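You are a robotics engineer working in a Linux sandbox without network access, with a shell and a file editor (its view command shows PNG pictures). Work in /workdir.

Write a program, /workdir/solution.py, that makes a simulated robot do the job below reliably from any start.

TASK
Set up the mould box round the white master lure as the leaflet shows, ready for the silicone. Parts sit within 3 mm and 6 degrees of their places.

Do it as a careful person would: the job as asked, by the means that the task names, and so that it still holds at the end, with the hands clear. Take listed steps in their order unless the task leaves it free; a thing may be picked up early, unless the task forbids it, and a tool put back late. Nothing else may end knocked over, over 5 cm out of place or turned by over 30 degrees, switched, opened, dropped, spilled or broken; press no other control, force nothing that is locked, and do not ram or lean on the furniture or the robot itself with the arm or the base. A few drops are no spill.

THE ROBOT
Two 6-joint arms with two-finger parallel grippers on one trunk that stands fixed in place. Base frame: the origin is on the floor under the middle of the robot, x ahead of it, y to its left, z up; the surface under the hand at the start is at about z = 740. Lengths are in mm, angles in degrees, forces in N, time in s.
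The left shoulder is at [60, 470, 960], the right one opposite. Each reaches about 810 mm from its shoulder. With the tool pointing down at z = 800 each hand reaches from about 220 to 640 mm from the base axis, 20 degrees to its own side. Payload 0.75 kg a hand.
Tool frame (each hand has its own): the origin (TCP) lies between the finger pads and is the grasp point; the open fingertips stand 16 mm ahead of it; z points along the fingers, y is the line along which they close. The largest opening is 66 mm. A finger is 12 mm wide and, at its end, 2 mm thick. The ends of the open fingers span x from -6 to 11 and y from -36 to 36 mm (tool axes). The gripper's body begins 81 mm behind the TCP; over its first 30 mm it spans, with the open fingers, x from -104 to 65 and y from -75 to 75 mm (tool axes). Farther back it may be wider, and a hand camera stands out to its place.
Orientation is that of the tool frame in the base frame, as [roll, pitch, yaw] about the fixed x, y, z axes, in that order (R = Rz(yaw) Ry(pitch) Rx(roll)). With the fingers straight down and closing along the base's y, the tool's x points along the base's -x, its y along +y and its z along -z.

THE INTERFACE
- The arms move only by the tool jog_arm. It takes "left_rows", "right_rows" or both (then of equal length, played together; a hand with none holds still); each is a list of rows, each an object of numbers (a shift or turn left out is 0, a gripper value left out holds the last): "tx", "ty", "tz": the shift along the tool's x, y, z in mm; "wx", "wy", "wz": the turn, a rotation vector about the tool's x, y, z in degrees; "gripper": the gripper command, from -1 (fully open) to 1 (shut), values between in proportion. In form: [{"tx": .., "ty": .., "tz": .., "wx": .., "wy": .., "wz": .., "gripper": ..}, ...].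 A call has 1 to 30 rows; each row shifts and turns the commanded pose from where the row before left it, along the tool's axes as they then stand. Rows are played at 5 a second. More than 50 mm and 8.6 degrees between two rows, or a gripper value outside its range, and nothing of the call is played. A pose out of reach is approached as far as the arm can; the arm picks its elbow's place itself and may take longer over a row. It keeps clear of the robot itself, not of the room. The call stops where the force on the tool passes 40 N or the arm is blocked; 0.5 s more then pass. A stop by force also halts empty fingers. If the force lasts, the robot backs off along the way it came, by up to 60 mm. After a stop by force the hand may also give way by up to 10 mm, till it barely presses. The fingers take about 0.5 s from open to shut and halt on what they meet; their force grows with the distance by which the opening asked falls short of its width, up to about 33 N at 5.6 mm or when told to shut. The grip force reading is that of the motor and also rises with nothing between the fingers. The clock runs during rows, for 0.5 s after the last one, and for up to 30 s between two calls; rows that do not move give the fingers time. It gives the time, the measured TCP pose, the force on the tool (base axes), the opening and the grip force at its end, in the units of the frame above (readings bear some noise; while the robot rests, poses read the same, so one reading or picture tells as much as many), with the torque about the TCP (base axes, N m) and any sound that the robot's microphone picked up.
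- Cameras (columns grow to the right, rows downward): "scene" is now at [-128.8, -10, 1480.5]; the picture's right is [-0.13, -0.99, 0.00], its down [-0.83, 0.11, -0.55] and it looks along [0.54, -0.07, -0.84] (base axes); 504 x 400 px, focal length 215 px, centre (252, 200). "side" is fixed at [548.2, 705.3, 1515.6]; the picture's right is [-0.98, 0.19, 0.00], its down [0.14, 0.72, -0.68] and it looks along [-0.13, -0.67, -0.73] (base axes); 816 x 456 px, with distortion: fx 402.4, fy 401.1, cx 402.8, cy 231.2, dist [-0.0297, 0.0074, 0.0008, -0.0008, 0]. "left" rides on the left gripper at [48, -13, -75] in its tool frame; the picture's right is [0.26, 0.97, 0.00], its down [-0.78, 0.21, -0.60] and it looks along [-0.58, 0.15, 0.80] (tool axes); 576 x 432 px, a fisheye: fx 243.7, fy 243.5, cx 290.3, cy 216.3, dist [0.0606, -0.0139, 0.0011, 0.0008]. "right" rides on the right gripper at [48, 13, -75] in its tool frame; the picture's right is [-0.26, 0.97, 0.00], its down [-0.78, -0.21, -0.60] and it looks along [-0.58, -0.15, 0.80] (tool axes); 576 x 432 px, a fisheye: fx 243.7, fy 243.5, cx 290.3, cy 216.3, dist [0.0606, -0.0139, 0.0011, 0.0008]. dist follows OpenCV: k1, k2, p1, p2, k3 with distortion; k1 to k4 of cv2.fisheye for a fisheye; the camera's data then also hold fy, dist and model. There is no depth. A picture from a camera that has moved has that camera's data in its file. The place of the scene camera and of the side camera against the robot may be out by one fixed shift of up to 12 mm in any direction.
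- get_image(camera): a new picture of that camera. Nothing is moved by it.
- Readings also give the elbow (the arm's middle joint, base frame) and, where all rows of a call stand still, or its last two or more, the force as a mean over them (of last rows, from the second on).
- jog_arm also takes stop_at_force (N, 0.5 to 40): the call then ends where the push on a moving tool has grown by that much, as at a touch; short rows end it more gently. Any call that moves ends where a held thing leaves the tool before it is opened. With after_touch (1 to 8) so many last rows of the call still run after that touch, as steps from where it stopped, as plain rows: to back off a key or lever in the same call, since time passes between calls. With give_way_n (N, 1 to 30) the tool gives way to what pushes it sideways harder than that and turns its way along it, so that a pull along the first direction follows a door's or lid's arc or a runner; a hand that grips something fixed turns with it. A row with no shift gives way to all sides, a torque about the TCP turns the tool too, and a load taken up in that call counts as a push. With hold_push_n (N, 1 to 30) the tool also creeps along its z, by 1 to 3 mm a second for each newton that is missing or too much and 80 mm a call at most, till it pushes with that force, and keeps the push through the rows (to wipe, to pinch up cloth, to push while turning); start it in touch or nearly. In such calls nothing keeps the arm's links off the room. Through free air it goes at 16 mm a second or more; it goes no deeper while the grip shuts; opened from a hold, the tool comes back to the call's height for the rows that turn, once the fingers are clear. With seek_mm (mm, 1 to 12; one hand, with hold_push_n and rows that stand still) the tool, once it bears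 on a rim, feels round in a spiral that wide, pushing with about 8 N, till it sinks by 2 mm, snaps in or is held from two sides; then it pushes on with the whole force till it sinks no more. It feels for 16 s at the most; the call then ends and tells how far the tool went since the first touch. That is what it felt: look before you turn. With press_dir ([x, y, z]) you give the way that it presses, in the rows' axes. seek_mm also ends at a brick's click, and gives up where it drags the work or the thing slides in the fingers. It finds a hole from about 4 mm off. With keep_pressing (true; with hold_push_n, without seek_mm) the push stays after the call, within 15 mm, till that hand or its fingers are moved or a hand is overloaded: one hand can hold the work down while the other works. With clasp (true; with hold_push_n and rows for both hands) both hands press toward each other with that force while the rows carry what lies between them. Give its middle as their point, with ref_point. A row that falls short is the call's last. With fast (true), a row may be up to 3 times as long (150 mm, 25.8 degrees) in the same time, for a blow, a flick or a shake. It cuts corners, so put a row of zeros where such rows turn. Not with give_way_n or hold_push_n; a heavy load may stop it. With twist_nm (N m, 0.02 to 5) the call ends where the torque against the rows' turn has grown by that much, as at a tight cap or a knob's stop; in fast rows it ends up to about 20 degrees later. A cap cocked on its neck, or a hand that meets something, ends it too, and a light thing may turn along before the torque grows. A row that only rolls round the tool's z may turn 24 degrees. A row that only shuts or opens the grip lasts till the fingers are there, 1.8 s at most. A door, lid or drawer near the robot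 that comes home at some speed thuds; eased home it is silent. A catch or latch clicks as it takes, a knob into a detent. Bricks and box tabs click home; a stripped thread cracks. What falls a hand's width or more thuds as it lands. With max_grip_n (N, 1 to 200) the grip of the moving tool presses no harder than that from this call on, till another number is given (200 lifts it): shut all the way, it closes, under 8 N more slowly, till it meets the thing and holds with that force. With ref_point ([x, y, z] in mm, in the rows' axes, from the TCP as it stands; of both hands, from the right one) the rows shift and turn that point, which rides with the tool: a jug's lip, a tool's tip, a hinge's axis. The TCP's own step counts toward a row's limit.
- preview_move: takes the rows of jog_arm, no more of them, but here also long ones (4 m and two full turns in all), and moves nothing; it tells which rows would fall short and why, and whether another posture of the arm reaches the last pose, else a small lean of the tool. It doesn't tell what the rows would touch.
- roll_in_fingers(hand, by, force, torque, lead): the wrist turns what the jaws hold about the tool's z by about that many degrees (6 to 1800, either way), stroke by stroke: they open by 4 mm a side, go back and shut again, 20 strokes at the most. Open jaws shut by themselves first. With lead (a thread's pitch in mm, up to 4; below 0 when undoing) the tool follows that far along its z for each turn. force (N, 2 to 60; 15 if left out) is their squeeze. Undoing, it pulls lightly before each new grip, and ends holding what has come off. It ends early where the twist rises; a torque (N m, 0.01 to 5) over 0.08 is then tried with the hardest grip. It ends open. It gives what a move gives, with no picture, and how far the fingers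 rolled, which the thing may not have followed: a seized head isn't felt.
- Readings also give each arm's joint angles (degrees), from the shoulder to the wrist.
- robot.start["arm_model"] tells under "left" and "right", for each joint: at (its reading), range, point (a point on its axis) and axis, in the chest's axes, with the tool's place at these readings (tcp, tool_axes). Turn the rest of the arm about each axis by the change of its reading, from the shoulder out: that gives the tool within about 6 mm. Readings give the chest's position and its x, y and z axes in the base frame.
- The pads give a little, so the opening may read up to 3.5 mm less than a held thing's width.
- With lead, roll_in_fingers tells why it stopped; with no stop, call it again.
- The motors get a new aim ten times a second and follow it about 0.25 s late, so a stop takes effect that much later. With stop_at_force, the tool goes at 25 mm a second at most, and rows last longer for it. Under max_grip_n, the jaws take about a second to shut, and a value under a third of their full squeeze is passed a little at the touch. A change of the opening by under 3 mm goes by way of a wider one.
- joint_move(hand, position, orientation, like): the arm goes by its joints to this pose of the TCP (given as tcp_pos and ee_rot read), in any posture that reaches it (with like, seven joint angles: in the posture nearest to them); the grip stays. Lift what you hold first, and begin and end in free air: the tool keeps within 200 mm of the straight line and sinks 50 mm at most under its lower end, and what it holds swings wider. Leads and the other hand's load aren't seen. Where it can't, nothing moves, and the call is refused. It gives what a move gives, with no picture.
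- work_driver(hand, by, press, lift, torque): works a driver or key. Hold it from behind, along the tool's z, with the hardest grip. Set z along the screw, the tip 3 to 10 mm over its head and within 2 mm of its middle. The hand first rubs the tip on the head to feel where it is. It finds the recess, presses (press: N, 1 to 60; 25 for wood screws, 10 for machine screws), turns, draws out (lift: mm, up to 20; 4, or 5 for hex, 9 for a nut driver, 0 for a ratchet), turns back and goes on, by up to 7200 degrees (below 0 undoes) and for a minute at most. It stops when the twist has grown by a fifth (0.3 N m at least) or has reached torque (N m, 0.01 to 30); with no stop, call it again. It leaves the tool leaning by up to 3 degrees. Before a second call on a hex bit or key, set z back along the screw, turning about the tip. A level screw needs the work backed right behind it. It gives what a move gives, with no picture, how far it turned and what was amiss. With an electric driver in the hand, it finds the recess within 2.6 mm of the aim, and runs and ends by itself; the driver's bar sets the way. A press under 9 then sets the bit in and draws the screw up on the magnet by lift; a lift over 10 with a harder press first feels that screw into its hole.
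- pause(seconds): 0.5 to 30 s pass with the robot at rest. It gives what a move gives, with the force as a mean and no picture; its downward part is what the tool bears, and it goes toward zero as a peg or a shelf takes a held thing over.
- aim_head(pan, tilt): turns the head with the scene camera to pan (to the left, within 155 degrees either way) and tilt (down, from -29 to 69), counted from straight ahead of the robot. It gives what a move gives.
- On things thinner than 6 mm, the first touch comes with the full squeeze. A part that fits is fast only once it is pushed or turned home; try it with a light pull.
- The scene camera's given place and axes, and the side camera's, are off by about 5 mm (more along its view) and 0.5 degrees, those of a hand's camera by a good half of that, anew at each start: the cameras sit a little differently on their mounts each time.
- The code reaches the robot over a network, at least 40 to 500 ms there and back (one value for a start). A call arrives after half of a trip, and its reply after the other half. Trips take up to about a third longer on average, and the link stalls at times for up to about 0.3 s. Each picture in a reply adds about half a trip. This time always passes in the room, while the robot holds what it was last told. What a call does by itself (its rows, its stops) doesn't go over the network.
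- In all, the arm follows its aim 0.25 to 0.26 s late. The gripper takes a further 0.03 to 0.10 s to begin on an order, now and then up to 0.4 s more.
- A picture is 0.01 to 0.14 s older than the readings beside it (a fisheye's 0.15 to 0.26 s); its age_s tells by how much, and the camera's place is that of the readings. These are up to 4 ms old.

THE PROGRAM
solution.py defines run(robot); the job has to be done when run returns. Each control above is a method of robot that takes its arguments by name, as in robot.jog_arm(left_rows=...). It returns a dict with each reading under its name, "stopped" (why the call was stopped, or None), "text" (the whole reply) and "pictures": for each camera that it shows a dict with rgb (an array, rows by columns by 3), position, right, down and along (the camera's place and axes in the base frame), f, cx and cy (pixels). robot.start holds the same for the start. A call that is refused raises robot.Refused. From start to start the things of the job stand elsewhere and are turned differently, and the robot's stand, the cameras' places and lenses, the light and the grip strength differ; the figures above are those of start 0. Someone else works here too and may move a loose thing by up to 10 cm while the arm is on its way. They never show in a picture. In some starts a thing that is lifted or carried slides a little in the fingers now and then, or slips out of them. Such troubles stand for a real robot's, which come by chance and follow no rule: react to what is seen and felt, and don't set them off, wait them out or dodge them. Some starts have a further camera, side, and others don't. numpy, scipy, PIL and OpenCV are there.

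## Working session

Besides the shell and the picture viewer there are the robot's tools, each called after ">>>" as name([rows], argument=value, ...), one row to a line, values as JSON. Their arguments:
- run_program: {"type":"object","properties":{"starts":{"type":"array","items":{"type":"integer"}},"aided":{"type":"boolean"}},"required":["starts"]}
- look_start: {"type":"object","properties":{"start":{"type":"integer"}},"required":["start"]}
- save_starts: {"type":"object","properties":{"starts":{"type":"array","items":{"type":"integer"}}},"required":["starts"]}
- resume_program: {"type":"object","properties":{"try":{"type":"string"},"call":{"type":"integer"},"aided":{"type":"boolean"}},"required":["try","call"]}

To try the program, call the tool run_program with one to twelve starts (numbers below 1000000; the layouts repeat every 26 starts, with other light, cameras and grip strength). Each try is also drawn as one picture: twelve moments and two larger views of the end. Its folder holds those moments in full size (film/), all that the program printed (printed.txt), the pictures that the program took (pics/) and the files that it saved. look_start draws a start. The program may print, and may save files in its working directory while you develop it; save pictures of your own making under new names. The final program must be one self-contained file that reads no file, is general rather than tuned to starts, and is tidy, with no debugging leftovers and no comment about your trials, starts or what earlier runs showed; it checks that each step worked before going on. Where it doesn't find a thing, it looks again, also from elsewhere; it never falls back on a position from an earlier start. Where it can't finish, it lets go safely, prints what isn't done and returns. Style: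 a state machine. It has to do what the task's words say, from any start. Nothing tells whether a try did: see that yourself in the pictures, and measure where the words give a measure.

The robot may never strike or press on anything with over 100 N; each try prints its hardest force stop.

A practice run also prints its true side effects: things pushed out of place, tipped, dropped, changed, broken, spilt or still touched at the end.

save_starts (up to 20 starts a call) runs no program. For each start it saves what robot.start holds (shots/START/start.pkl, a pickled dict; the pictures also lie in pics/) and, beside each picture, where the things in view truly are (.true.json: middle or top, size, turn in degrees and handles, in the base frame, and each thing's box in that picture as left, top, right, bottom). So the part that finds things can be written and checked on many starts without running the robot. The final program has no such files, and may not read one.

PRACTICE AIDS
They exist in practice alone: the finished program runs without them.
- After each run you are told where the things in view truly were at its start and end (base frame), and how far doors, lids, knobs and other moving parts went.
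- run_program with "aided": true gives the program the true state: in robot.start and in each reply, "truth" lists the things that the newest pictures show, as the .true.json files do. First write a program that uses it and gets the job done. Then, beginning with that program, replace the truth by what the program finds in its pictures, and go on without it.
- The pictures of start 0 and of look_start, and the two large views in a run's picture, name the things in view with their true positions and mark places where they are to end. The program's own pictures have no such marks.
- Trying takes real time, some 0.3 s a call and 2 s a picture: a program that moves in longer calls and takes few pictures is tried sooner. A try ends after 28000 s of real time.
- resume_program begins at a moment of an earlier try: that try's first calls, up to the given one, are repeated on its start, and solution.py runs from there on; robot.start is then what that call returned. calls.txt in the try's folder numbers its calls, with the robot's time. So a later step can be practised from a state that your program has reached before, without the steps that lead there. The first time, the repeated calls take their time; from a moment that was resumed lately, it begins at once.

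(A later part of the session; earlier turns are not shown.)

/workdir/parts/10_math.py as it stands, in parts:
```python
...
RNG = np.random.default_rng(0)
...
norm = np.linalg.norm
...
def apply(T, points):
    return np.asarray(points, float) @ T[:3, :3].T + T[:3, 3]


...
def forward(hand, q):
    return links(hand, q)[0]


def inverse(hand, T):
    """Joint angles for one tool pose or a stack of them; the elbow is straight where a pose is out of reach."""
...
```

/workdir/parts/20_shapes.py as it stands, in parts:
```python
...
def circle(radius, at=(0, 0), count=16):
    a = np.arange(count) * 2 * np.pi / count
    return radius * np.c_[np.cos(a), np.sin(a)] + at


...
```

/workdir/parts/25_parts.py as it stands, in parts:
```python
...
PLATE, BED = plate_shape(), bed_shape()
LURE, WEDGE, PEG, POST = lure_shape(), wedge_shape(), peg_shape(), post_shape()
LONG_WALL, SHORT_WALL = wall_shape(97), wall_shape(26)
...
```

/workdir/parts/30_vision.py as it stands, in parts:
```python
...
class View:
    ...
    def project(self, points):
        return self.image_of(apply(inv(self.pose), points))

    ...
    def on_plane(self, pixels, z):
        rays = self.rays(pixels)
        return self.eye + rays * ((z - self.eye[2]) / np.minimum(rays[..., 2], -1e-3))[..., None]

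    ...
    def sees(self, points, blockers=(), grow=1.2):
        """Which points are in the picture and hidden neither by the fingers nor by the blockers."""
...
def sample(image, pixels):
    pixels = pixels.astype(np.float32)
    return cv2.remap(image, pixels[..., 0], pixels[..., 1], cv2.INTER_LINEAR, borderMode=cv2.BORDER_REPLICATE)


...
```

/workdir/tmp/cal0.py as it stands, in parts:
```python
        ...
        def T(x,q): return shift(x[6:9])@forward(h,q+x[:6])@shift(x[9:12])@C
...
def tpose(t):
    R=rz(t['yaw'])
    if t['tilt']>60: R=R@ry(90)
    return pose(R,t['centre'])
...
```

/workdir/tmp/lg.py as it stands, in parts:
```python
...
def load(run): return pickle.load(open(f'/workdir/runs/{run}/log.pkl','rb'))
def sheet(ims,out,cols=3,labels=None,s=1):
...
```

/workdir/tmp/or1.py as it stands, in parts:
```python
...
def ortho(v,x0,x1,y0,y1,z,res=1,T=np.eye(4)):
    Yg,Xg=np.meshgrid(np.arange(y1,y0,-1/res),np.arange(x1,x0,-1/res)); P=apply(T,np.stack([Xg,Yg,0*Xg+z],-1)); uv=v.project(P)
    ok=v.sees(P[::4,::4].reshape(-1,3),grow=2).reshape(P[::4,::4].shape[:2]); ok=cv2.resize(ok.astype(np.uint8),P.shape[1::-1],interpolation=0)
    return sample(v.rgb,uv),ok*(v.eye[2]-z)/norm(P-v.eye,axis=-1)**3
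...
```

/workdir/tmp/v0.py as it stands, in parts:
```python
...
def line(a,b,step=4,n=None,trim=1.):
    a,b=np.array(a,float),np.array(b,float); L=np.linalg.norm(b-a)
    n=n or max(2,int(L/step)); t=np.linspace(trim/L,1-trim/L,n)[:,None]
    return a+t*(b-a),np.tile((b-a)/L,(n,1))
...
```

```bash
cd /workdir && cat tmp/cal0.py tmp/c1.py tmp/or1.py tmp/reach.py tmp/lg.py tmp/sf.py; cat src/exp3.py; cat shots/0/pics/000_scene.true.json 2>/dev/null | head -c 3000; ls shots/0 shots/0/pics
```

```text
from c1 import *
def calib(s,run='006'):
    """views of run 006 with calibrated poses"""
    L=[e for e in load('%s_start%d'%(run,s)) if e['kind']=='pic' and e['h']!='scene']; out=[]
    t=[t for e in L for t in e['truth'] if 'plate' in t['name']][0]; W=pose(rz(t['yaw']),(*t['centre'][:2],TABLE+PLATE_TOP))
    for h in HANDS:
        V=[mk(e) for e in L if e['h']==h and e['tag']!='gripper']; C,m=fingercal([v for v in V if v.opening>64][:4]); R=[]
        for v in V:
            v.mount=C; v.q=(v.J+inverse(h,v.pose@inv(v.rep)))/2; v.pose=forward(h,v.q)@C
            if v.tag in('plate','survey'):
                m=locate(PLATE,W,[v],spread_about(W,v.tool@shift(0,0,-130),(6,6,6,3,3,3)),tries=3)
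                if m.score>.7 and m.count>100: R.append((v.q,inv(v.pose)@m.pose,np.linalg.cholesky(np.linalg.inv(np.linalg.inv(m.information+1e-3*np.eye(6))*2+np.diag([.3,.3,.3,.06,.06,.06])**2)).T))
        def T(x,q): return shift(x[6:9])@forward(h,q+x[:6])@shift(x[9:12])@C
        x=least_squares(lambda x:np.concatenate([A@gap(T(x,q)@M,W) for q,M,A in R]+[x/np.r_[[3]*6,1,1,1,.5,.5,.5]]),np.zeros(12),loss='soft_l1').x
        for v in V: v.pose=T(x,v.q)
        out+=V
    return out
def tpose(t):
    R=rz(t['yaw'])
    if t['tilt']>60: R=R@ry(90)
    return pose(R,t['centre'])
if __name__=='__main__':
  A={s:calib(s) for s in (0,1,3,5,10,14)}
  for s in A:
    for v in A[s]: del v.tone
  pickle.dump(A,open('views6.pkl','wb')); ims=[]
  for name,r,n in(('wedge',22,12),('peg',16,12)):
    C=[(norm(v.eye-t['centre']),v,t) for s in A for v in A[s] for t in v.truth if name in t['name'] and v.tag==name and v.sees(np.array([t['centre']],float),grow=5)[0]]
    C.sort(key=lambda c:c[0]); ims+=[zoom(v,[],t['centre'],r*244/d,230) for d,v,t in C[:n]]
  sheet(ims,'a.png',6)
from lib import *
class A: pass
def mk(e,mount=None):
    v=View(e['pic']); h=e['h']; v.arm=h; v.opening=e['r'][h+'_opening']; T=reading(e['r'],h)
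    v.mount=inv(T)@v.pose; v.rep=v.mount.copy(); v.J=np.delete(e['r'][h+'_joint angles'],2); v.Q=inverse(h,T); v.tag=e['tag']; v.truth=e['truth']; v.cmd=e['cmd']; return v
def fingercal(V):
    # all views with the same opening; tool frame -> camera
    W=[]; C=V[0].rep
    for v in V:
        w=View.__new__(View); w.__dict__.update(v.__dict__); w.arm=None; w.pose=C; W.append(w)
    sp=spread_about(np.eye(4),C,(2.5,2.5,2.5,.15,.15,.2))
    m=locate(finger_outline(V[0].opening),np.eye(4),W,sp,tries=2)
    return inv(m.pose)@C,m
if __name__=='__main__':
  M=pickle.load(open('mounts.pkl','rb')); out={}; ims=[]
  for s in (0,1,3,5,10,14):
    L=[e for e in load('006_start%d'%s) if e['kind']=='pic']
    t=[t for e in L for t in e['truth'] if 'plate' in t['name']][0]; W=pose(rz(t['yaw']),(*t['centre'][:2],TABLE+PLATE_TOP))
    for h in HANDS:
        V=[mk(e) for e in L if e['h']==h and e['tag']!='gripper']; t0=time.time(); C,m=fingercal(V[:4]); key=(('t%d'%s)[-2:],h)
        print(s,h,'%.2f %.1fs'%(m.score,time.time()-t0),gap(V[0].rep,C),gap(M[key],C) if key in M else '')
        R=[]; t0=time.time()
        for v in V:
            if v.tag!='plate': continue
            v.mount=C; v.pose=v.pose@inv(v.rep)@C; v.read=v.pose.copy()
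            m=locate(PLATE,W,[v],spread_about(W,v.tool@shift(0,0,-130),(6,6,6,3,3,3)),tries=3)
            R.append(dict(J=v.J,Q=v.Q,C=C,rep=v.rep,read=v.read,M=inv(v.pose)@m.pose,info=m.information,score=m.score,cmd=v.cmd))
            if m.score<.6: ims.append(draw(v,[(PLATE,m.pose)],.8))
        print('   ',np.array([r['score'] for r in R]),'%.1fs'%(time.time()-t0)); out[s,h]=(W,R)
  pickle.dump(out,open('cal.pkl','wb')); sheet(ims[:9],'a.png',3)
from cal0 import *
def ortho(v,x0,x1,y0,y1,z,res=1,T=np.eye(4)):
    Yg,Xg=np.meshgrid(np.arange(y1,y0,-1/res),np.arange(x1,x0,-1/res)); P=apply(T,np.stack([Xg,Yg,0*Xg+z],-1)); uv=v.project(P)
    ok=v.sees(P[::4,::4].reshape(-1,3),grow=2).reshape(P[::4,::4].shape[:2]); ok=cv2.resize(ok.astype(np.uint8),P.shape[1::-1],interpolation=0)
    return sample(v.rgb,uv),ok*(v.eye[2]-z)/norm(P-v.eye,axis=-1)**3
if __name__=='__main__':
  A={s:calib(s,'005') for s in (1,2,3,4,5,10,11,14,16,18,20,22)}
  for s in A:
    for v in A[s]: del v.tone
  pickle.dump(A,open('views5.pkl','wb')); ims=[]
  for s in (2,22):
    O=[ortho(v,200,860,-720,680,749) for v in A[s] if v.tag=='survey']; k=np.argmax([w for _,w in O],0); im=np.take_along_axis(np.array([i for i,_ in O]),k[None,...,None],0)[0].copy()
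    for y in range(-700,680,100): cv2.line(im,(680-y,0),(680-y,660),(0,0,255),1); cv2.putText(im,str(y),(682-y,10),0,.4,(0,0,255))
    for x in range(200,860,100): cv2.line(im,(0,860-x),(1400,860-x),(0,0,255),1); cv2.putText(im,str(x),(0,858-x),0,.4,(0,0,255))
    ims.append(im); print({t['name']:(t['centre'],t['size'],t['yaw']) for v in A[s] for t in v.truth if 'board' in t['name'] or 'long' in t['name'] or 'leaf' in t['name']})
  sheet(ims,'a.png',1)
from v0 import *
import json
def truth(s):
    T={}
    for c in ['side','scene','left','right']:
        for t in json.load(open(f'/workdir/shots/{s}/pics/000_{c}.true.json'))['things']: T[(t['name'],tuple(t['centre']))]=t
    return list(T.values())
def mint(h,p,dirs,dmax=598):
    for t in range(0,75,2):
        for a in dirs:
            z=Rz(a)@np.array([np.sin(np.radians(t)),0,-np.cos(np.radians(t))])
            if np.linalg.norm(p-z*200-shoulder(h))<dmax and np.linalg.norm(p+(0,0,40)-z*200-shoulder(h))<dmax: return t
    return 99
if __name__=='__main__':
  for s in range(26):
    T=truth(s); pl=[t for t in T if t['name']=='mould plate'][0]; y=pl['yaw']; y=(y+0)%180; W=pose(Rz(y),(*pl['centre'][:2],762))
    def f(p,dirs): 
        return '%2d/%2d'%tuple(mint(h,apply(W,np.array(p,float)),[y+d for d in dirs]) for h in('left','right'))
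    X=[0,180];Y=[90,270];A=range(0,360,15)
    print('%2d'%s,'(%d,%d,%3d)'%(*pl['centre'][:2],y),'bed',f((0,0,20),X),'| wedge',f((84,0,30),X+Y),f((-84,0,30),X+Y),'| peg',*[f((a,b,35),A) for a in(75,-75) for b in(19,-19)],'| post',*[f((a,b,45),X+Y) for a in(103,-103) for b in(32,-32)],'| long',f((0,32,45),X),f((0,-32,45),X),'| short',f((103,0,45),Y),f((-103,0,45),Y))
import pickle,sys,numpy as np,cv2
from PIL import Image, ImageDraw
def load(run): return pickle.load(open(f'/workdir/runs/{run}/log.pkl','rb'))
def sheet(ims,out,cols=3,labels=None,s=1):
    ims=[Image.fromarray(np.ascontiguousarray(i).astype(np.uint8)) for i in ims]
    w,h=int(max(i.width for i in ims)*s),int(max(i.height for i in ims)*s)
    W=Image.new('RGB',(cols*w,((len(ims)+cols-1)//cols)*h))
    for i,im in enumerate(ims):
        if s!=1: im=im.resize((int(im.width*s),int(im.height*s)),Image.LANCZOS)
        if labels: ImageDraw.Draw(im).text((3,3),str(labels[i]),fill=(255,255,0))
        W.paste(im,((i%cols)*w,(i//cols)*h))
    W.save(out)
from cal0 import *
from scipy.spatial import cKDTree
def tone(v):
    if not hasattr(v,'tone'): v.tone=np.log(cv2.GaussianBlur(v.rgb.astype(np.float32),(0,0),.7)+40)
    return v
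def shapefit(make,par,free,obs,sig,iters=(4,3,3,2,2,2),h=.15):
    """obs: list of [view,T]; sig: pose sigmas in world axes"""
    par=dict(par)
    for R in iters:
        sh=make(par); alt=[make({**par,k:par[k]+h}) for k in free]; H=np.eye(len(free))*.3; g=np.zeros(len(free)); sc=[]
        for o in obs:
            v,T=o[:2]; sp=spread_about(T,shift(T[:3,3]),sig); m=refine(sh,T,[v],sp,reaches=(R,R),anchor=o[2]); o[1]=T=m.pose; sc.append(m.score)
            e=Edges(v,sh,T,most=2000)
            if e.count<10 or m.score<.3: continue
            off,st=e.nearest(R); A=[]
            for a in alt:
                f=Edges(v,a,T,most=5000); d,i=cKDTree(np.c_[f.pixels,f.normal*8]).query(np.c_[e.pixels,e.normal*8]); A.append(np.clip(((f.pixels[i]-e.pixels)*(f.normal[i]+e.normal)/2).sum(1)/h,-4,4)*(d<4))
            A=np.array(A).T; B=e.jacobian@sp; w=np.minimum(st/.05,1)**2/(1+(off/(.3*R))**2)**2
            Bi=np.linalg.inv(B.T@(B*w[:,None])+np.eye(B.shape[1])*5); C=A.T@(B*w[:,None]); H+=A.T@(A*w[:,None])-C@Bi@C.T; g+=A.T@(w*off)-C@Bi@B.T@(w*off)
        d=np.linalg.solve(H,g)
        for k,x in zip(free,d): par[k]=round(float(par[k]+np.clip(x,-1.5,1.5)),2)
    print(par,np.mean(sc).round(2),np.sqrt(np.diag(np.linalg.inv(H)))); return par
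def collect(A,name,sh,sig,dmax=200,n=30,f=lambda t:True,tp=tpose):
    C=[(norm(v.eye-t['centre']),v,t) for s in A for v in A[s] for t in v.truth if name in t['name'] and f(t) and v.sees(np.array([t['centre']],float),grow=5)[0]]
    C.sort(key=lambda c:c[0]); obs=[]
    for d,v,t in C:
        if d>dmax or len(obs)>=n: break
        T=tp(t); m=locate(sh,T,[tone(v)],spread_about(T,shift(T[:3,3]),sig),tries=2); obs.append([v,m.pose,T])
    return obs
def wedge(p):
    P=[(x,s*y,z-9.5) for s in(1,-1) for x,y,z in((-14,p['w0'],0),(14,p['w1'],0),(p['m0'],p['v0'],p['hp']),(p['m1'],p['v1'],p['hp']),(p['t0'],p['u0'],p['z0']),(p['t1'],p['u1'],p['z1']))]
    return Shape([Solid(P)],[polyhedron(np.array(P))])
def lure(p):
    xs=np.array([-74.5,-73,-70,-66,-60,-52,-44,-35,-25,-15,-2,10,25,40,55,68,72,74.5]); from scipy.interpolate import PchipInterpolator as I
    x=np.r_[-74.45,-74.2,np.arange(-73.5,74,1.5),74.2,74.45]; u,d,t=[I(xs,[p[k+str(i)] for i in range(18)])(x) for k in'udt']; a=np.arange(48)*np.pi/24
    R=np.stack([x[:,None]+0*a,(u+d)[:,None]/2+(u-d)[:,None]/2*np.cos(a),t[:,None]*np.sin(a)],-1)
    return Shape([Solid(R[i:i+22:3,::4].reshape(-1,3)*.9) for i in range(0,100,20)],skin=[skin_of(R)])
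if __name__=='__main__':
    A=pickle.load(open('views6.pkl','rb')); sig=(2,2,1,.3,.3,1)
    p=dict(w0=4,w1=10,m0=-14,m1=14,v0=4,v1=10,hp=6,t0=-13,t1=13,u0=3,u1=8,z0=17,z1=19)
    obs=collect(A,'wedge',wedge(p),sig); p=shapefit(wedge,p,['w0','w1','v0','v1','hp','t0','t1','u0','u1','z0','z1'],obs,sig,iters=(4,4,3,3,3,2,2,2))
    ims=[zoom(v,[(wedge(p),T)],T[:3,3],22*244/norm(v.eye-T[:3,3]),230) for v,T,_ in obs[:12]]
    p={}
    for i in range(18): w=(CAVITY_LEFT[i]-CAVITY_RIGHT[i])/2; p['u%d'%i]=CAVITY_LEFT[i]-2.3; p['d%d'%i]=CAVITY_RIGHT[i]-1.3; p['t%d'%i]=w*.49
    sig=(2,2,1,2,2,1); obs=collect(A,'lure',lure(p),sig,f=lambda t:t['tilt']<4,dmax=230,tp=lambda t:tpose(t)@pose(ry(2)))
    p=shapefit(lure,p,[k+str(i) for k in'udt' for i in range(1,17)],obs,sig,iters=(4,3,2,2),h=.3)
    print(np.array([gap(o[2],o[1]) for o in obs]).mean(0))
    ims+=[zoom(v,[(lure(p),T)],T[:3,3],80*244/norm(v.eye-T[:3,3]),460)[i*230:i*230+230,j*230:j*230+230] for i in(0,1) for v,T,_ in obs[:3] for j in(0,1)]
    sheet(ims,'a.png',6)
def run(robot):
    print('T0', time.time())
    x = X(robot)
    try: body(x)
    finally: x.save(); print('T1', time.time())
def body(x):
    rng = np.random.default_rng(int(x.r.start['left_tcp_pos'][0] * 10))
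    def m(h, p, az, tilt): return pose(Rz(az * SIGN[h]) @ Ry(-tilt) @ DOWN, (p[0], -SIGN[h] * p[1], p[2]))
    x.jgo({h: m(h, (330, 330, 980), 0, 0) for h in SIGN})
    x.jgo({h: m(h, (300, 480, 960), 0, -5) for h in SIGN}, wait=1)
    x.r.aim_head(pan=0, tilt=45); x.pic('scene', 'survey')
    for h in SIGN: x.pic(h, 'survey')
    for p, az, tilt in (((520, 480, 940), 0, 5), ((560, 300, 950), 0, 15), ((480, 150, 940), 10, 10), ((330, 170, 950), 10, -5), ((400, 320, 940), 0, -5)):
        x.jgo({h: m(h, p, az, tilt) for h in SIGN}, wait=1)
        for h in SIGN: x.pic(h, 'survey')
    for g in (-.4, .3, 1):
        x.jgo({h: x.cmd[h] for h in SIGN}, g=g, wait=5)
        for h in SIGN: x.pic(h, 'finger')
    x.jgo({h: m(h, (330, 400, 950), 0, 0) for h in SIGN}, g=-1)
    things = {(t['name'], tuple(t['centre'])): t for e in x.log if e['kind'] == 'pic' for t in e['truth']}
    things = list(things.values()); rng.shuffle(things); count = {}
    home = {h: x.cmd[h].copy() for h in SIGN}; last = None
    for t in sorted(things, key=lambda t: t['centre'][1]):
        c = np.array(t['centre'], float); h = 'left' if c[1] > 0 else 'right'
        key = (t['name'], t['tilt'] > 45); count[key] = count.get(key, 0) + 1
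        if count[key] > (2 if 'post' in t['name'] or 'peg' in t['name'] else 1): continue
        d = c - shoulder(h); az0 = np.degrees(np.arctan2(d[1], d[0]))
        for _ in range(100):
            G = aim(h, c, 200 if 'plate' in t['name'] else 165 if 'post' in t['name'] or 'wall' in t['name'] else 150, az0 + rng.uniform(-70, 70), rng.uniform(-10, 35))
            if x.ok(h, G) and G[2, 3] > (850 if h == 'right' else 825) and (G[0, 3] < 560 or abs(G[1, 3] + 80) > 380) and G[1, 3] > -520: break
        else: continue
        if last and last != h: x.jgo({last: home[last]})
        last = h
        _, Ts = x.jrows(h, ik(h, G))
        if min(T[2, 3] for T in Ts) < min(G[2, 3], x.cmd[h][2, 3]) - 5: x.jgo({h: home[h]})
        x.jgo({h: G}, wait=1); x.pic(h, t['name'])
{"time_s": 0.0, "things": [{"name": "mould plate", "centre": [434.0, -88.0, 751.0], "size": [270.0, 120.0, 23.0], "yaw": 149.0, "tilt": 0, "foot_top_z": [740.0, 763.0], "box": [227, 154, 278, 212]}, {"name": "parting bed", "centre": [428.0, 194.0, 757.0], "size": [200.0, 58.0, 16.0], "yaw": -38.0, "tilt": 0, "foot_top_z": [749.0, 765.0], "box": [164, 169, 206, 209]}, {"name": "master lure", "centre": [657.0, 262.0, 749.0], "size": [149.0, 37.0, 19.0], "yaw": -94.0, "tilt": 2, "foot_top_z": [736.0, 761.0], "box": [158, 148, 187, 154]}, {"name": "sprue wedge", "centre": [520.0, 436.0, 750.0], "size": [28.0, 20.0, 19.0], "yaw": -47.0, "tilt": 0, "foot_top_z": [740.0, 759.0], "box": [126, 173, 135, 181]}, {"name": "brass key peg", "centre": [624.0, 387.0, 750.0], "size": [9.0, 9.0, 21.0], "yaw": 13.0, "tilt": 0, "foot_top_z": [740.0, 761.0]}, {"name": "brass key peg", "centre": [286.0, 145.0, 750.0], "size": [9.0, 9.0, 21.0], "yaw": -148.0, "tilt": 0, "foot_top_z": [740.0, 761.0]}, {"name": "brass key peg", "centre":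 [427.0, 386.0, 759.0], "size": [9.0, 9.0, 21.0], "yaw": -154.0, "tilt": 0, "foot_top_z": [749.0, 770.0]}, {"name": "brass key peg", "centre": [612.0, -20.0, 750.0], "size": [9.0, 9.0, 21.0], "yaw": 73.0, "tilt": 0, "foot_top_z": [740.0, 761.0]}, {"name": "grooved corner post", "centre": [275.0, -436.0, 771.0], "size": [20.0, 20.0, 62.0], "yaw": -167.0, "tilt": 0, "foot_top_z": [740.0, 802.0], "box": [343, 194, 356, 208]}, {"name": "grooved corner post", "centre": [651.0, -303.0, 750.0], "size": [20.0, 20.0, 62.0], "yaw": -153.0, "tilt": 90, "foot_top_z": [740.0, 760.0], "box": [290, 136, 296, 148]}, {"name": "grooved corner post", "centre": [329.0, -302.0, 780.0], "size": [20.0, 20.0, 62.0], "yaw": -87.0, "tilt": 0, "foot_top_z": [749.0, 811.0], "box": [307, 185, 317, 199]}, {"name": "grooved corner post", "centre": [659.0, -342.0, 771.0], "size": [20.0, 20.0, 62.0], "yaw": 110.0, "tilt": 0, "foot_top_z": [740.0, 802.0], "box": [297, 130, 305, 143]}, {"name": "long mould wall", "centre": [579.0, -389.0, 777.0], "size": [194.0, 5.0, 50.0], "yaw": -83.0, "tilt": 0, "foot_top_z": [752.0, 802.0], "box": [294, 138, 336, 154]}, {"name": "long mould wall", "centre": [515.0, -397.0, 777.0], "size": [194.0, 5.0, 50.0], "yaw": -83.0, "tilt": 0, "foot_top_z": [752.0, 802.0], "box": [300, 148, 343, 164]}, {"name": "short mould wall", "centre": [443.0, -351.0, 777.0], "size": [52.0, 5.0, 50.0], "yaw": -83.0, "tilt": 0, "foot_top_z": [752.0, 802.0], "box": [309, 164, 323, 175]}, {"name": "short mould wall", "centre": [457.0, -460.0, 777.0], "size": [52.0, 5.0, 50.0], "yaw": -83.0, "tilt": 0, "foot_top_z": [752.0, 802.0], "box": [332, 159, 347, 170]}]}shots/0:
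pics
start.pkl

shots/0/pics:
000_left.json
000_left.png
000_left.true.json
000_right.json
000_right.png
000_right.true.json
000_scene.json
000_scene.png
000_scene.true.json
000_side.json
000_side.png
000_side.true.json
```

View /workdir/start0/pics/000_side.png

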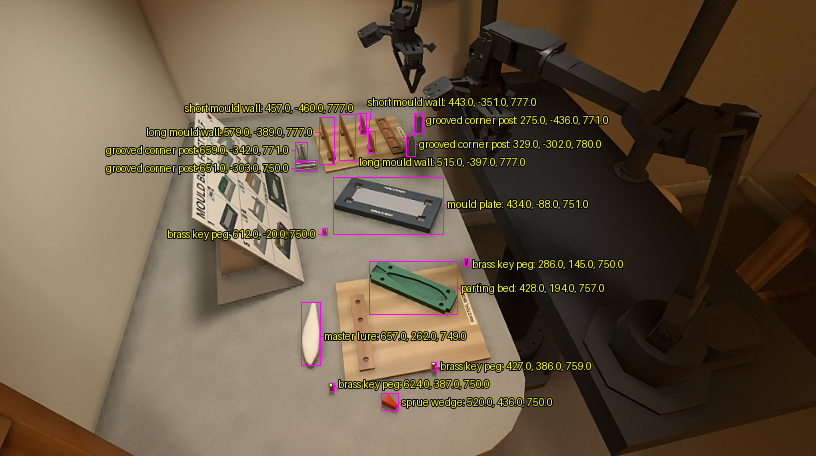

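View /workdir/start0/pics/000_scene.png

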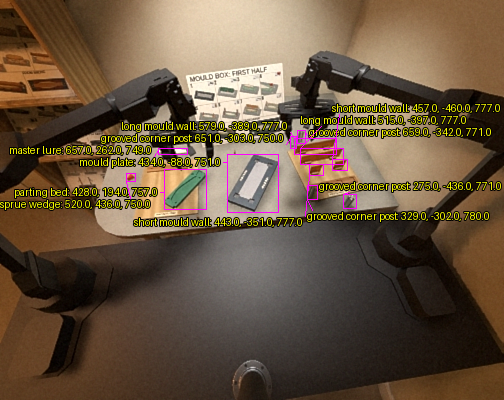

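```bash
cd /workdir/tmp && python3 reach.py; python3 - <<'E'
from lib import *
import time
q=np.array([30,20,70,10,60,40.]); print(inverse('left',forward('left',q)), inverse('right',np.array([forward('right',q)]*2)))
t=time.time()
for i in range(1000): forward('left',q)
print(time.time()-t)
print({k:len(v.grips) for k,v in KINDS.items()}, len(FINGER_CLOUD))
E
```

```text
 0 (434,-88,149) bed 26/ 0 | wedge  2/ 0 60/ 0 | peg  6/ 0  2/ 0 50/ 0 44/ 0 | post  2/ 0  0/ 0 99/ 0 60/ 2 | long 32/ 0 22/ 0 | short  0/ 0 99/ 0
 1 (462,-120, 92) bed 48/ 0 | wedge 20/ 0 99/ 0 | peg 14/ 0 22/ 2 62/ 0 99/ 0 | post  8/ 0 22/14 99/ 0 99/ 0 | long 38/ 0 62/ 0 | short 20/ 6 99/ 0
 2 (412,-71,124) bed 16/ 0 | wedge  0/ 0 42/ 0 | peg  0/ 0  0/ 0 40/ 0 40/ 0 | post  0/ 0  0/ 2 50/ 0 50/ 0 | long 16/ 0 16/ 0 | short  0/ 0 99/ 0
 3 (483,-45, 72) bed 56/ 2 | wedge 12/28 56/ 0 | peg  6/20 16/24 30/ 0 42/ 0 | post  0/28 18/40 50/ 0 99/ 0 | long 28/ 0 99/ 8 | short  8/99 99/ 0
 4 (496,-111, 90) bed 68/ 0 | wedge 28/12 99/ 0 | peg 18/ 4 26/12 70/ 0 99/ 0 | post 14/10 34/28 99/ 0 99/ 0 | long 46/ 0 99/ 0 | short 26/20 99/ 0
 5 (346,-80, 85) bed 10/ 0 | wedge  0/ 0 34/ 0 | peg  0/ 0  0/ 0 24/ 0 30/ 0 | post  0/ 0  0/ 0 36/ 0 50/ 0 | long  4/ 0 18/ 0 | short  0/ 0 99/ 0
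 6 (505,-82, 79) bed 99/ 0 | wedge 24/24 99/ 0 | peg 16/14 26/20 50/ 0 66/ 0 | post 12/24 30/38 99/ 0 99/ 0 | long 48/ 0 99/ 8 | short 20/99 99/ 0
 7 (490,-22, 88) bed 26/12 | wedge  2/36 58/ 0 | peg  0/22  8/30 32/ 0 40/ 0 | post  0/34  6/60 50/ 0 99/ 0 | long 16/ 4 38/22 | short  0/99 99/ 0
 8 (472,-35, 87) bed 24/ 2 | wedge  0/28 56/ 0 | peg  0/16  6/24 32/ 0 40/ 0 | post  0/26  6/44 48/ 0 99/ 0 | long 16/ 0 36/12 | short  0/99 99/ 0
 9 (457,-42,150) bed 18/ 0 | wedge  0/ 0 44/ 6 | peg  0/ 0  0/ 0 40/ 0 36/10 | post  0/ 0  0/ 4 62/ 0 48/18 | long 22/ 0 14/99 | short  0/ 0 99/ 8
10 (481,-106,177) bed 99/ 0 | wedge 26/ 0 99/10 | peg 28/ 0 18/ 0 70/ 4 50/10 | post 32/ 0 14/ 0 99/10 99/26 | long 99/ 0 54/ 0 | short 22/ 0 99/22
11 (514,-61, 85) bed 58/ 8 | wedge 20/32 99/ 0 | peg 12/20 22/26 46/ 0 60/ 0 | post  6/30 24/52 99/ 0 99/ 0 | long 38/ 0 99/18 | short 16/99 99/ 0
12 (474,8,153) bed  8/99 | wedge  0/ 8 34/20 | peg  0/ 2  0/14 32/14 28/24 | post  0/ 0  0/18 46/14 36/34 | long 14/12  6/99 | short  0/ 8 99/24
13 (470,-71, 99) bed 30/ 0 | wedge  6/12 70/ 0 | peg  4/ 4 10/12 46/ 0 54/ 0 | post  0/10  6/28 66/ 0 99/ 0 | long 24/ 0 38/ 4 | short  0/20 99/ 0
14 (485,-75,122) bed 30/ 0 | wedge  6/ 4 68/ 0 | peg  8/ 0  8/ 8 58/ 0 62/ 0 | post  0/ 0  2/16 99/ 0 99/ 4 | long 30/ 0 32/99 | short  0/ 6 99/ 0
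15 (469,-62, 93) bed 28/ 0 | wedge  4/18 68/ 0 | peg  2/ 8 10/16 40/ 0 48/ 0 | post  0/16  8/36 60/ 0 99/ 0 | long 22/ 0 38/ 6 | short  0/28 99/ 0
16 (467,-28, 90) bed 20/ 4 | wedge  0/28 48/ 0 | peg  0/16  4/24 30/ 0 38/ 0 | post  0/26  0/46 44/ 0 99/ 0 | long 12/ 0 30/14 | short  0/56 99/ 0
17 (439,-3,154) bed  4/10 | wedge  0/ 0 30/10 | peg  0/ 0  0/ 6 26/ 4 22/14 | post  0/ 0  0/ 8 42/ 4 32/22 | long 10/ 0  2/99 | short  0/ 0 99/14
18 (530,-31, 75) bed 99/18 | wedge 18/44 99/ 0 | peg 12/32 22/38 38/ 0 48/ 0 | post  6/44 24/72 68/ 0 99/ 0 | long 44/12 99/26 | short 16/99 99/ 0
19 (471,-55, 88) bed 30/ 0 | wedge  6/22 99/ 0 | peg  2/12 10/18 38/ 0 46/ 0 | post  0/20 10/38 58/ 0 99/ 0 | long 22/ 0 42/ 6 | short  0/40 99/ 0
20 (476,-175, 90) bed 99/ 0 | wedge 42/ 0 99/ 0 | peg 30/ 0 38/ 0 99/ 0 99/ 0 | post 28/ 0 48/ 4 99/ 0 99/ 0 | long 99/ 0 99/ 0 | short 58/ 0 99/ 0
21 (473,-37,149) bed 20/ 6 | wedge  0/ 0 48/10 | peg  0/ 0  0/ 4 44/ 4 38/14 | post  0/ 0  0/ 8 66/ 4 50/22 | long 24/ 0 16/99 | short  0/ 0 99/12
22 (538,-122, 98) bed 99/ 0 | wedge 36/16 99/ 0 | peg 28/ 8 36/16 99/ 0 99/ 0 | post 24/12 42/30 99/ 0 99/ 0 | long 64/ 0 99/20 | short 52/20 99/ 0
23 (498,-54, 96) bed 34/ 6 | wedge  8/28 99/ 0 | peg  6/14 12/22 46/ 0 54/ 0 | post  0/24 12/46 99/ 0 99/ 0 | long 26/ 0 44/20 | short  4/36 99/ 0
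24 (552,-60, 57) bed 99/14 | wedge 34/42 58/ 0 | peg 30/34 42/38 42/ 0 58/ 0 | post 24/44 46/54 46/ 0 99/ 0 | long 99/12 99/18 | short 34/99 62/ 0
25 (504,-94,103) bed 44/ 0 | wedge 18/12 99/ 0 | peg 14/ 4 20/14 99/ 0 99/ 0 | post  8/ 8 18/26 99/ 0 99/ 0 | long 38/ 0 52/14 | short 22/16 99/ 0
[30. 20. 70. 10. 60. 40.] [[30. 20. 70. 10. 60. 40.]
 [30. 20. 70. 10. 60. 40.]]
0.05305910110473633
{'bed': 210, 'lure': 882, 'wedge': 210, 'peg': 93, 'post': 111, 'long wall': 210, 'short wall': 138} 175
```

```bash
cd /workdir/tmp && cat > or2.py <<'E'
from or1 import *
A=pickle.load(open('views5.pkl','rb')); ims=[]
for s in (1,4,11,16,18,20):
    O=[ortho(v,220,820,-680,560,749,.6) for v in A[s] if v.tag=='survey']; k=np.argmax([w for _,w in O],0); im=np.take_along_axis(np.array([i for i,_ in O]),k[None,...,None],0)[0].copy()
    ims.append(im)
sheet(ims,'a.png',2)
sheet([v.rgb for v in A[16] if v.tag=='survey'],'b.png',4,s=.66)
E
python3 or2.py
```

```text
(no output)
```

View /workdir/tmp/a.png

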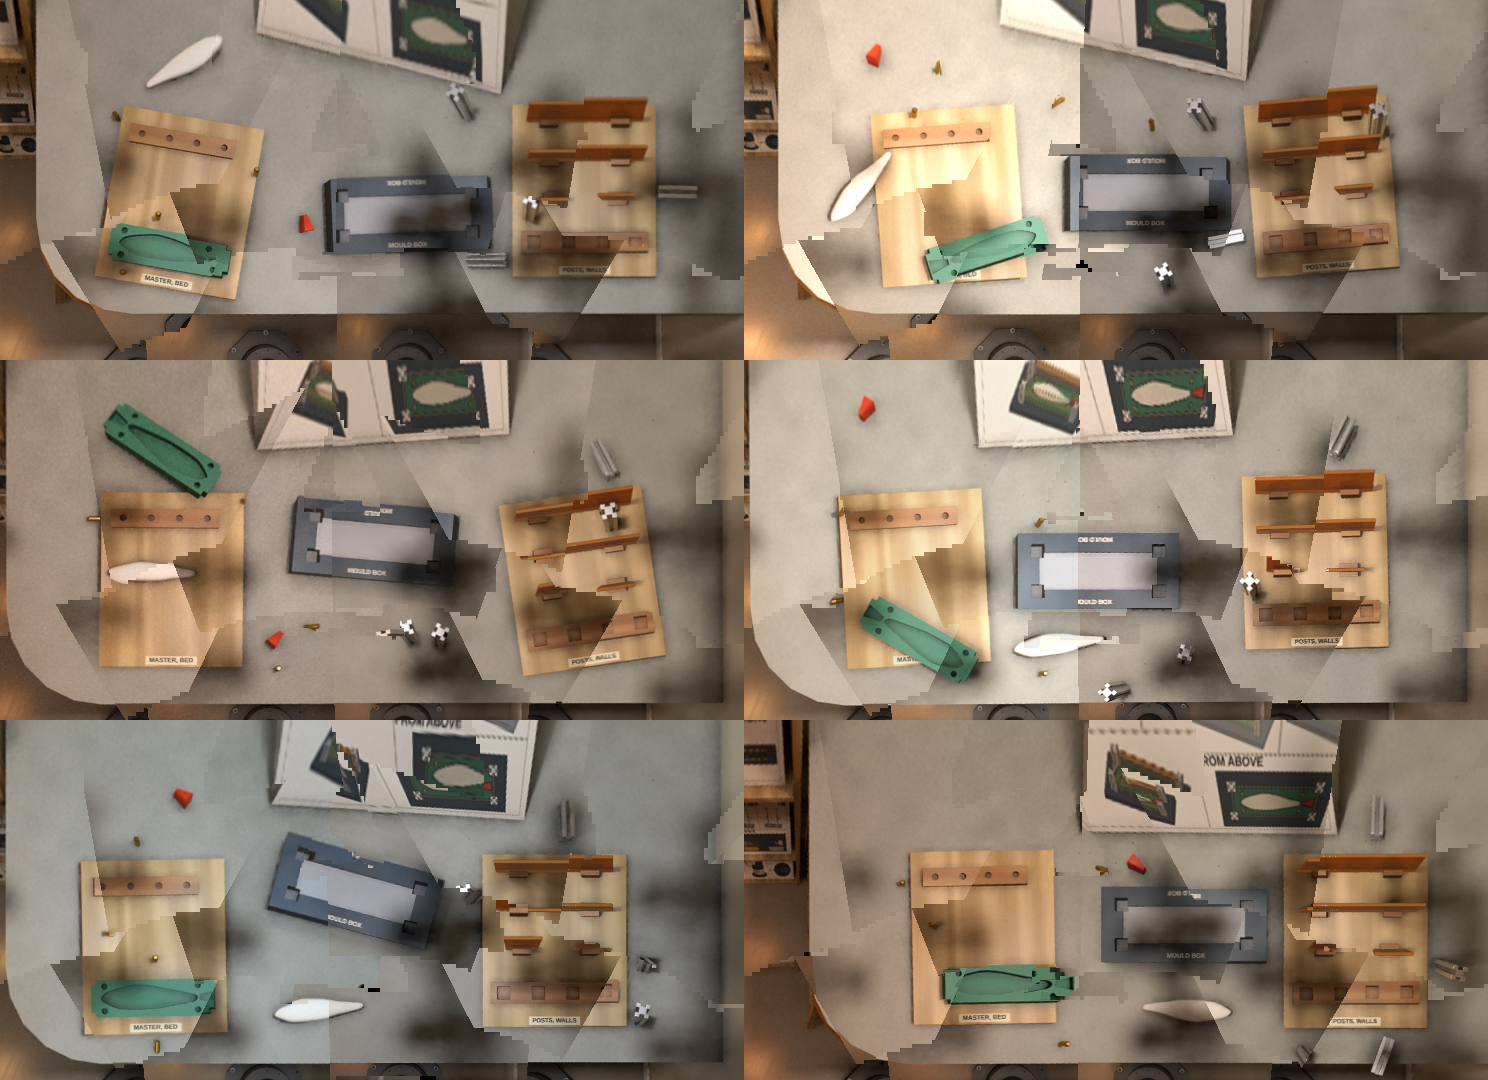

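View /workdir/tmp/b.png

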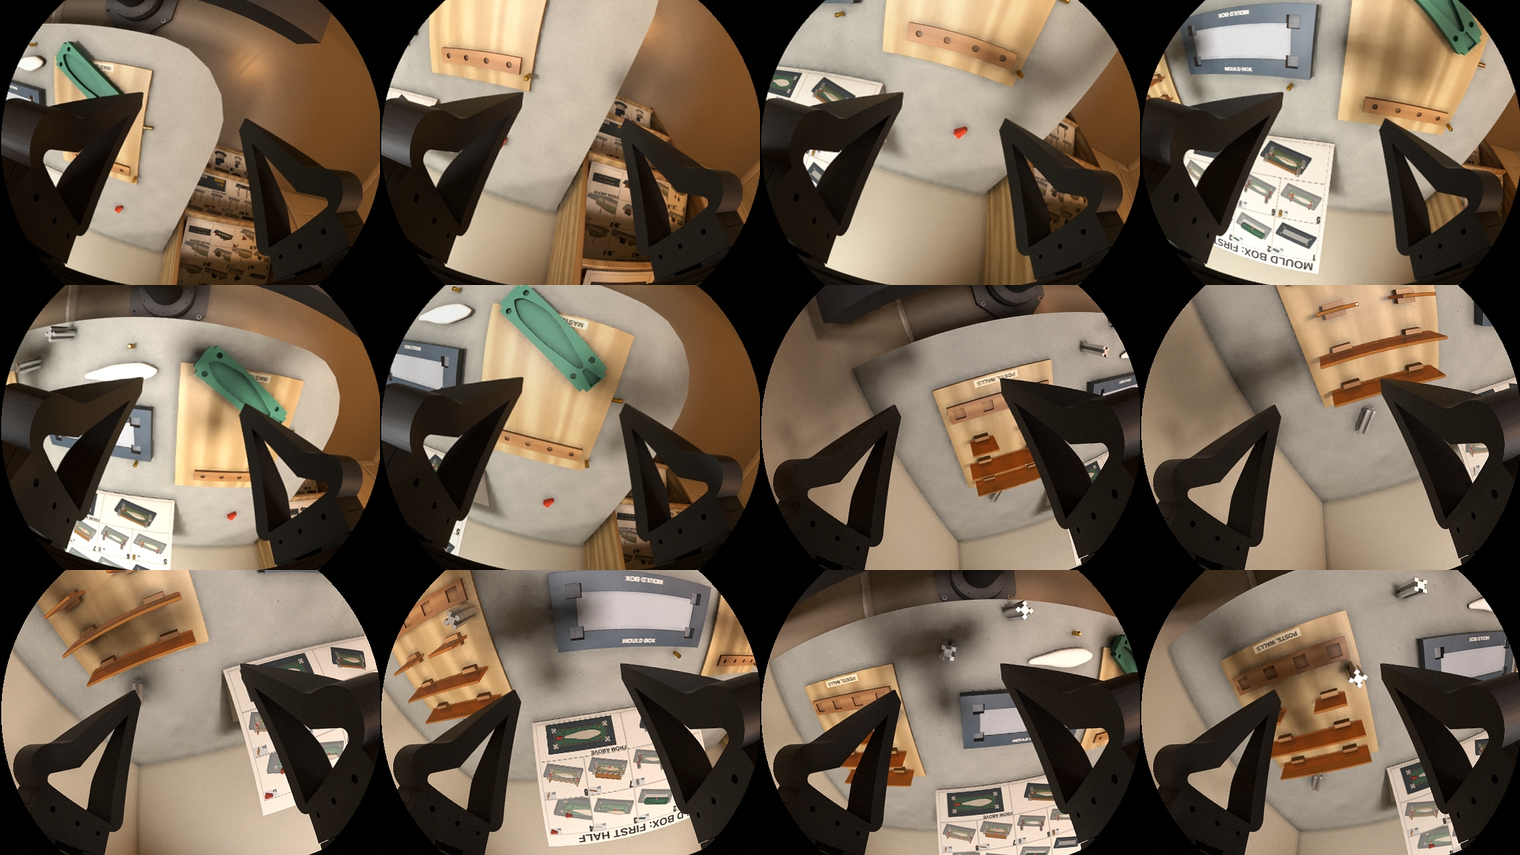

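```bash
cd /workdir/tmp && cat > co1.py <<'E'
from cal0 import *
def chroma(v):
    t=np.log(cv2.GaussianBlur(v.rgb.astype(np.float32),(0,0),.7)+10)
    f=np.dstack([t[...,0]-t[...,1],t[...,1]-t[...,2],t.mean(2)])
    g=np.stack(np.meshgrid(np.arange(8,576,12),np.arange(8,432,12)),-1).reshape(-1,2); P=v.on_plane(g,740)
    ok=(P[:,0]>280)&(P[:,0]<680)&(P[:,1]>-620)&(P[:,1]<480); ok[ok]=v.sees(P[ok],grow=4); s=f[g[ok,1],g[ok,0]]
    s=s[s[:,2]>np.percentile(s[:,2],90)-.7]
    c=s[:,0]+s[:,1]; s=s[(c<np.percentile(c,12)+.15)&(s[:,0]>-.2)]; w=np.median(s,0)
    return f-w,w
if __name__=='__main__':
  D={}; W=[]
  for fn in('views5.pkl','views6.pkl'):
    A=pickle.load(open(fn,'rb'))
    for s in A:
      for v in A[s]:
        try: f,w=chroma(v)
        except Exception as e: continue
        if v.tag=='survey': W.append((s,v.arm=='left',*w))
        for t in v.truth:
            n=t['name'].split()[-1]; sh=dict(bed=BED,lure=LURE,wedge=WEDGE,peg=PEG,post=POST,plate=PLATE,wall=LONG_WALL if 'long' in t['name'] else SHORT_WALL)[n]
            if norm(v.eye-t['centre'])>330 or 8<t['tilt']<80: continue
            sz=np.array(t['size'])*.3; L=RNG.uniform(-1,1,(30,3))*sz*(1 if t['tilt']<8 else .3)
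            if n=='plate': L=np.c_[RNG.uniform(-130,130,30),RNG.choice([-1,1],30)*RNG.uniform(48,56,30),np.full(30,11)]
            P=apply(tpose(t),L); P=P[v.sees(P,grow=3)]
            if len(P): D.setdefault(n,[]).append(sample(f.astype(np.float32),v.project(P)[None])[0])
            if n=='wall' and 'long' in t['name']:
                P=apply(tpose(t),np.c_[RNG.uniform(-40,40,30),RNG.choice([-1,1],30)*RNG.uniform(15,20,30),np.full(30,-28)]); P=P[v.sees(P,[(LONG_WALL,tpose(u)) for u in v.truth if 'wall' in u['name']],grow=3)]
                if len(P): D.setdefault('wood',[]).append(sample(f.astype(np.float32),v.project(P)[None])[0])
    del A
  im=np.full((700,1400,3),255,np.uint8); col=dict(bed=(0,160,0),lure=(200,0,200),wedge=(255,0,0),peg=(200,180,0),post=(90,90,90),plate=(0,0,255),wall=(150,70,0),wood=(0,200,200))
  for g in np.arange(-1,2.1,.5):
    for o in(0,700): cv2.line(im,(int(o+200+g*230),0),(int(o+200+g*230),700),(220,)*3); cv2.putText(im,str(g),(int(o+200+g*230),690),0,.4,(0,0,0))
    cv2.line(im,(0,int(550-g*230)),(700,int(550-g*230)),(220,)*3); cv2.line(im,(700,int(200+g*230)),(1400,int(200+g*230)),(220,)*3)
  for n in D:
    d=np.vstack(D[n]); print(n,len(d),np.percentile(d,[5,25,50,75,95],axis=0).T.round(2).tolist())
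    for p in d[RNG.integers(len(d),size=1500)]:
        cv2.circle(im,(int(200+p[0]*230),int(550-p[1]*230)),1,col[n],-1); cv2.circle(im,(int(900+p[1]*230),int(200-p[2]*230)),1,col[n],-1)
  cv2.imwrite('a.png',im[...,::-1]); W=np.array(W); print(W[:36].round(2).tolist())
E
python3 co1.py
```

```text
numpy/_core/fromnumeric.py:3860: RuntimeWarning: Mean of empty slice.
  return _methods._mean(a, axis=axis, dtype=dtype,
numpy/_core/_methods.py:136: RuntimeWarning: invalid value encountered in divide
  ret = um.true_divide(
Traceback (most recent call last):
  File "/workdir/tmp/co1.py", line 20, in <module>
    n=t['name'].split()[-1]; sh=dict(bed=BED,lure=LURE,wedge=WEDGE,peg=PEG,post=POST,plate=PLATE,wall=LONG_WALL if 'long' in t['name'] else SHORT_WALL)[n]
                                ~~~~~~~~~~~~~~~~~~~~~~~~~~~~~~~~~~~~~~~~~~~~~~~~~~~~~~~~~~~~~~~~~~~~~~~~~~~~~~~~~~~~~~~~~~~~~~~~~~~~~~~~~~~~~~~~~~~~~~~^^^
KeyError: 'board'
```

View /workdir/tmp/a.png

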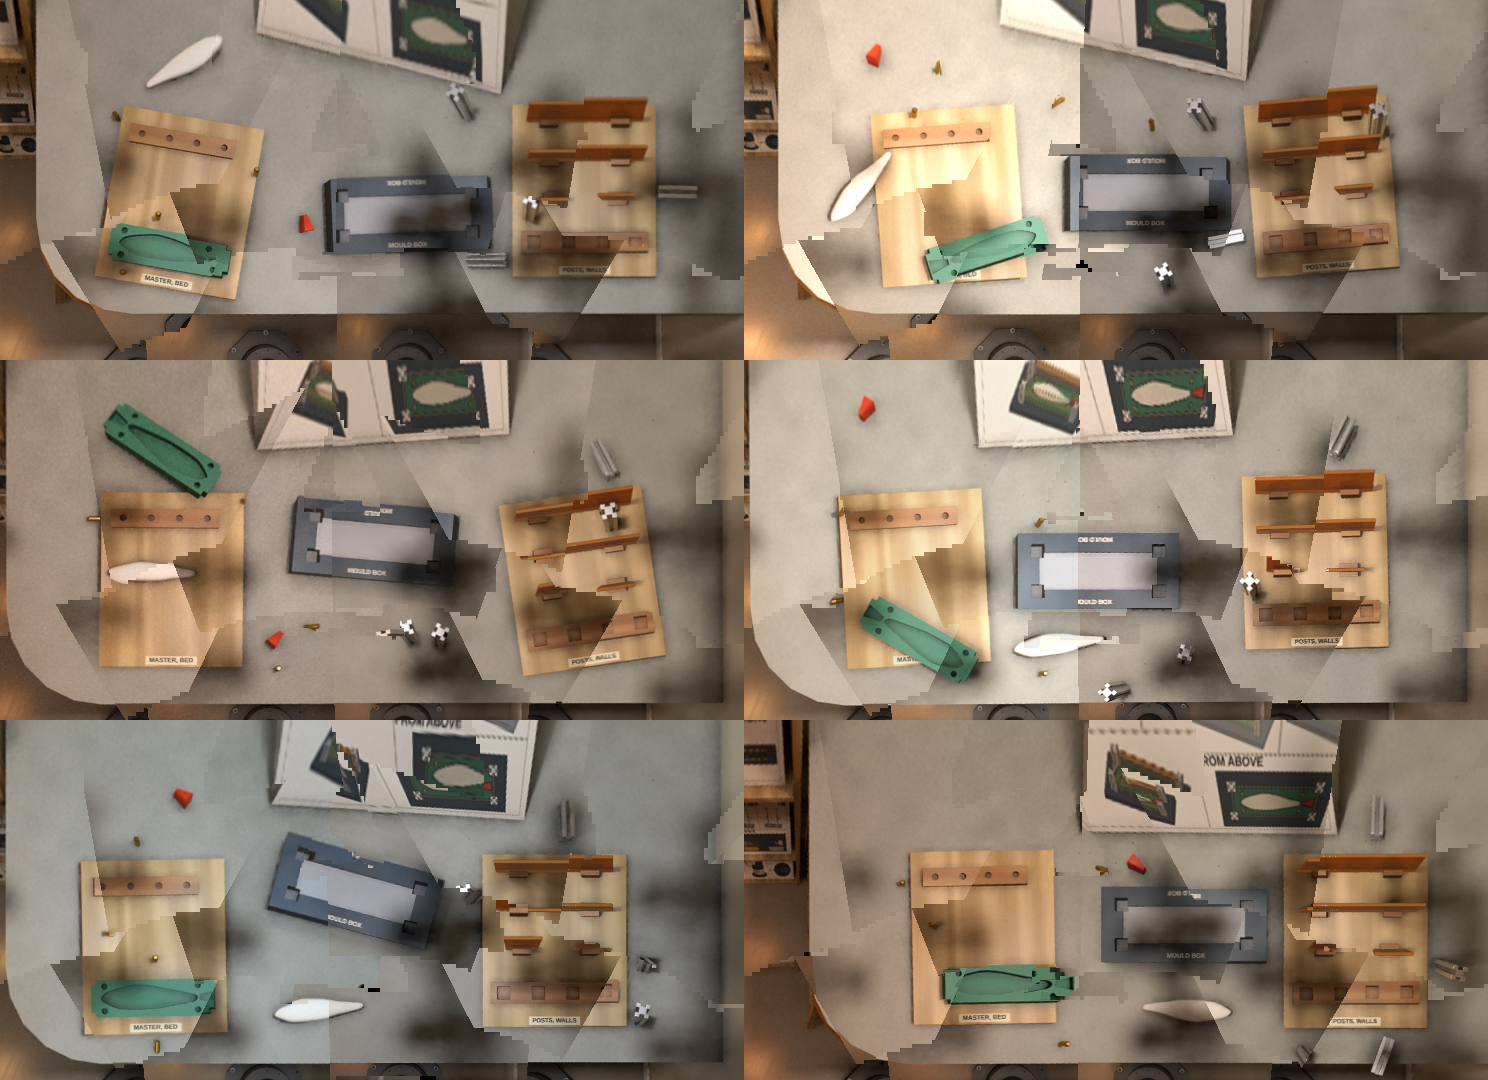

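```bash
cd /workdir/tmp && sed -i "s/n=t\['name'\].split()\[-1\]; sh=dict(\(.*\))\[n\]/n=t['name'].split()[-1]\n            if n not in 'bed lure wedge peg post plate wall': B.add((s,str(t))); continue/; s/D={}; W=\[\]/D={}; W=[]; B=set()/; s/print(W\[:36\].round(2).tolist())/print(W[:24].round(2).tolist()); print(*list(B)[:6],sep='\\\\n')/" co1.py && python3 co1.py 2>/dev/null
```

```text
peg 9360 [[nan, nan, nan, nan, nan], [nan, nan, nan, nan, nan], [nan, nan, nan, nan, nan]]
```

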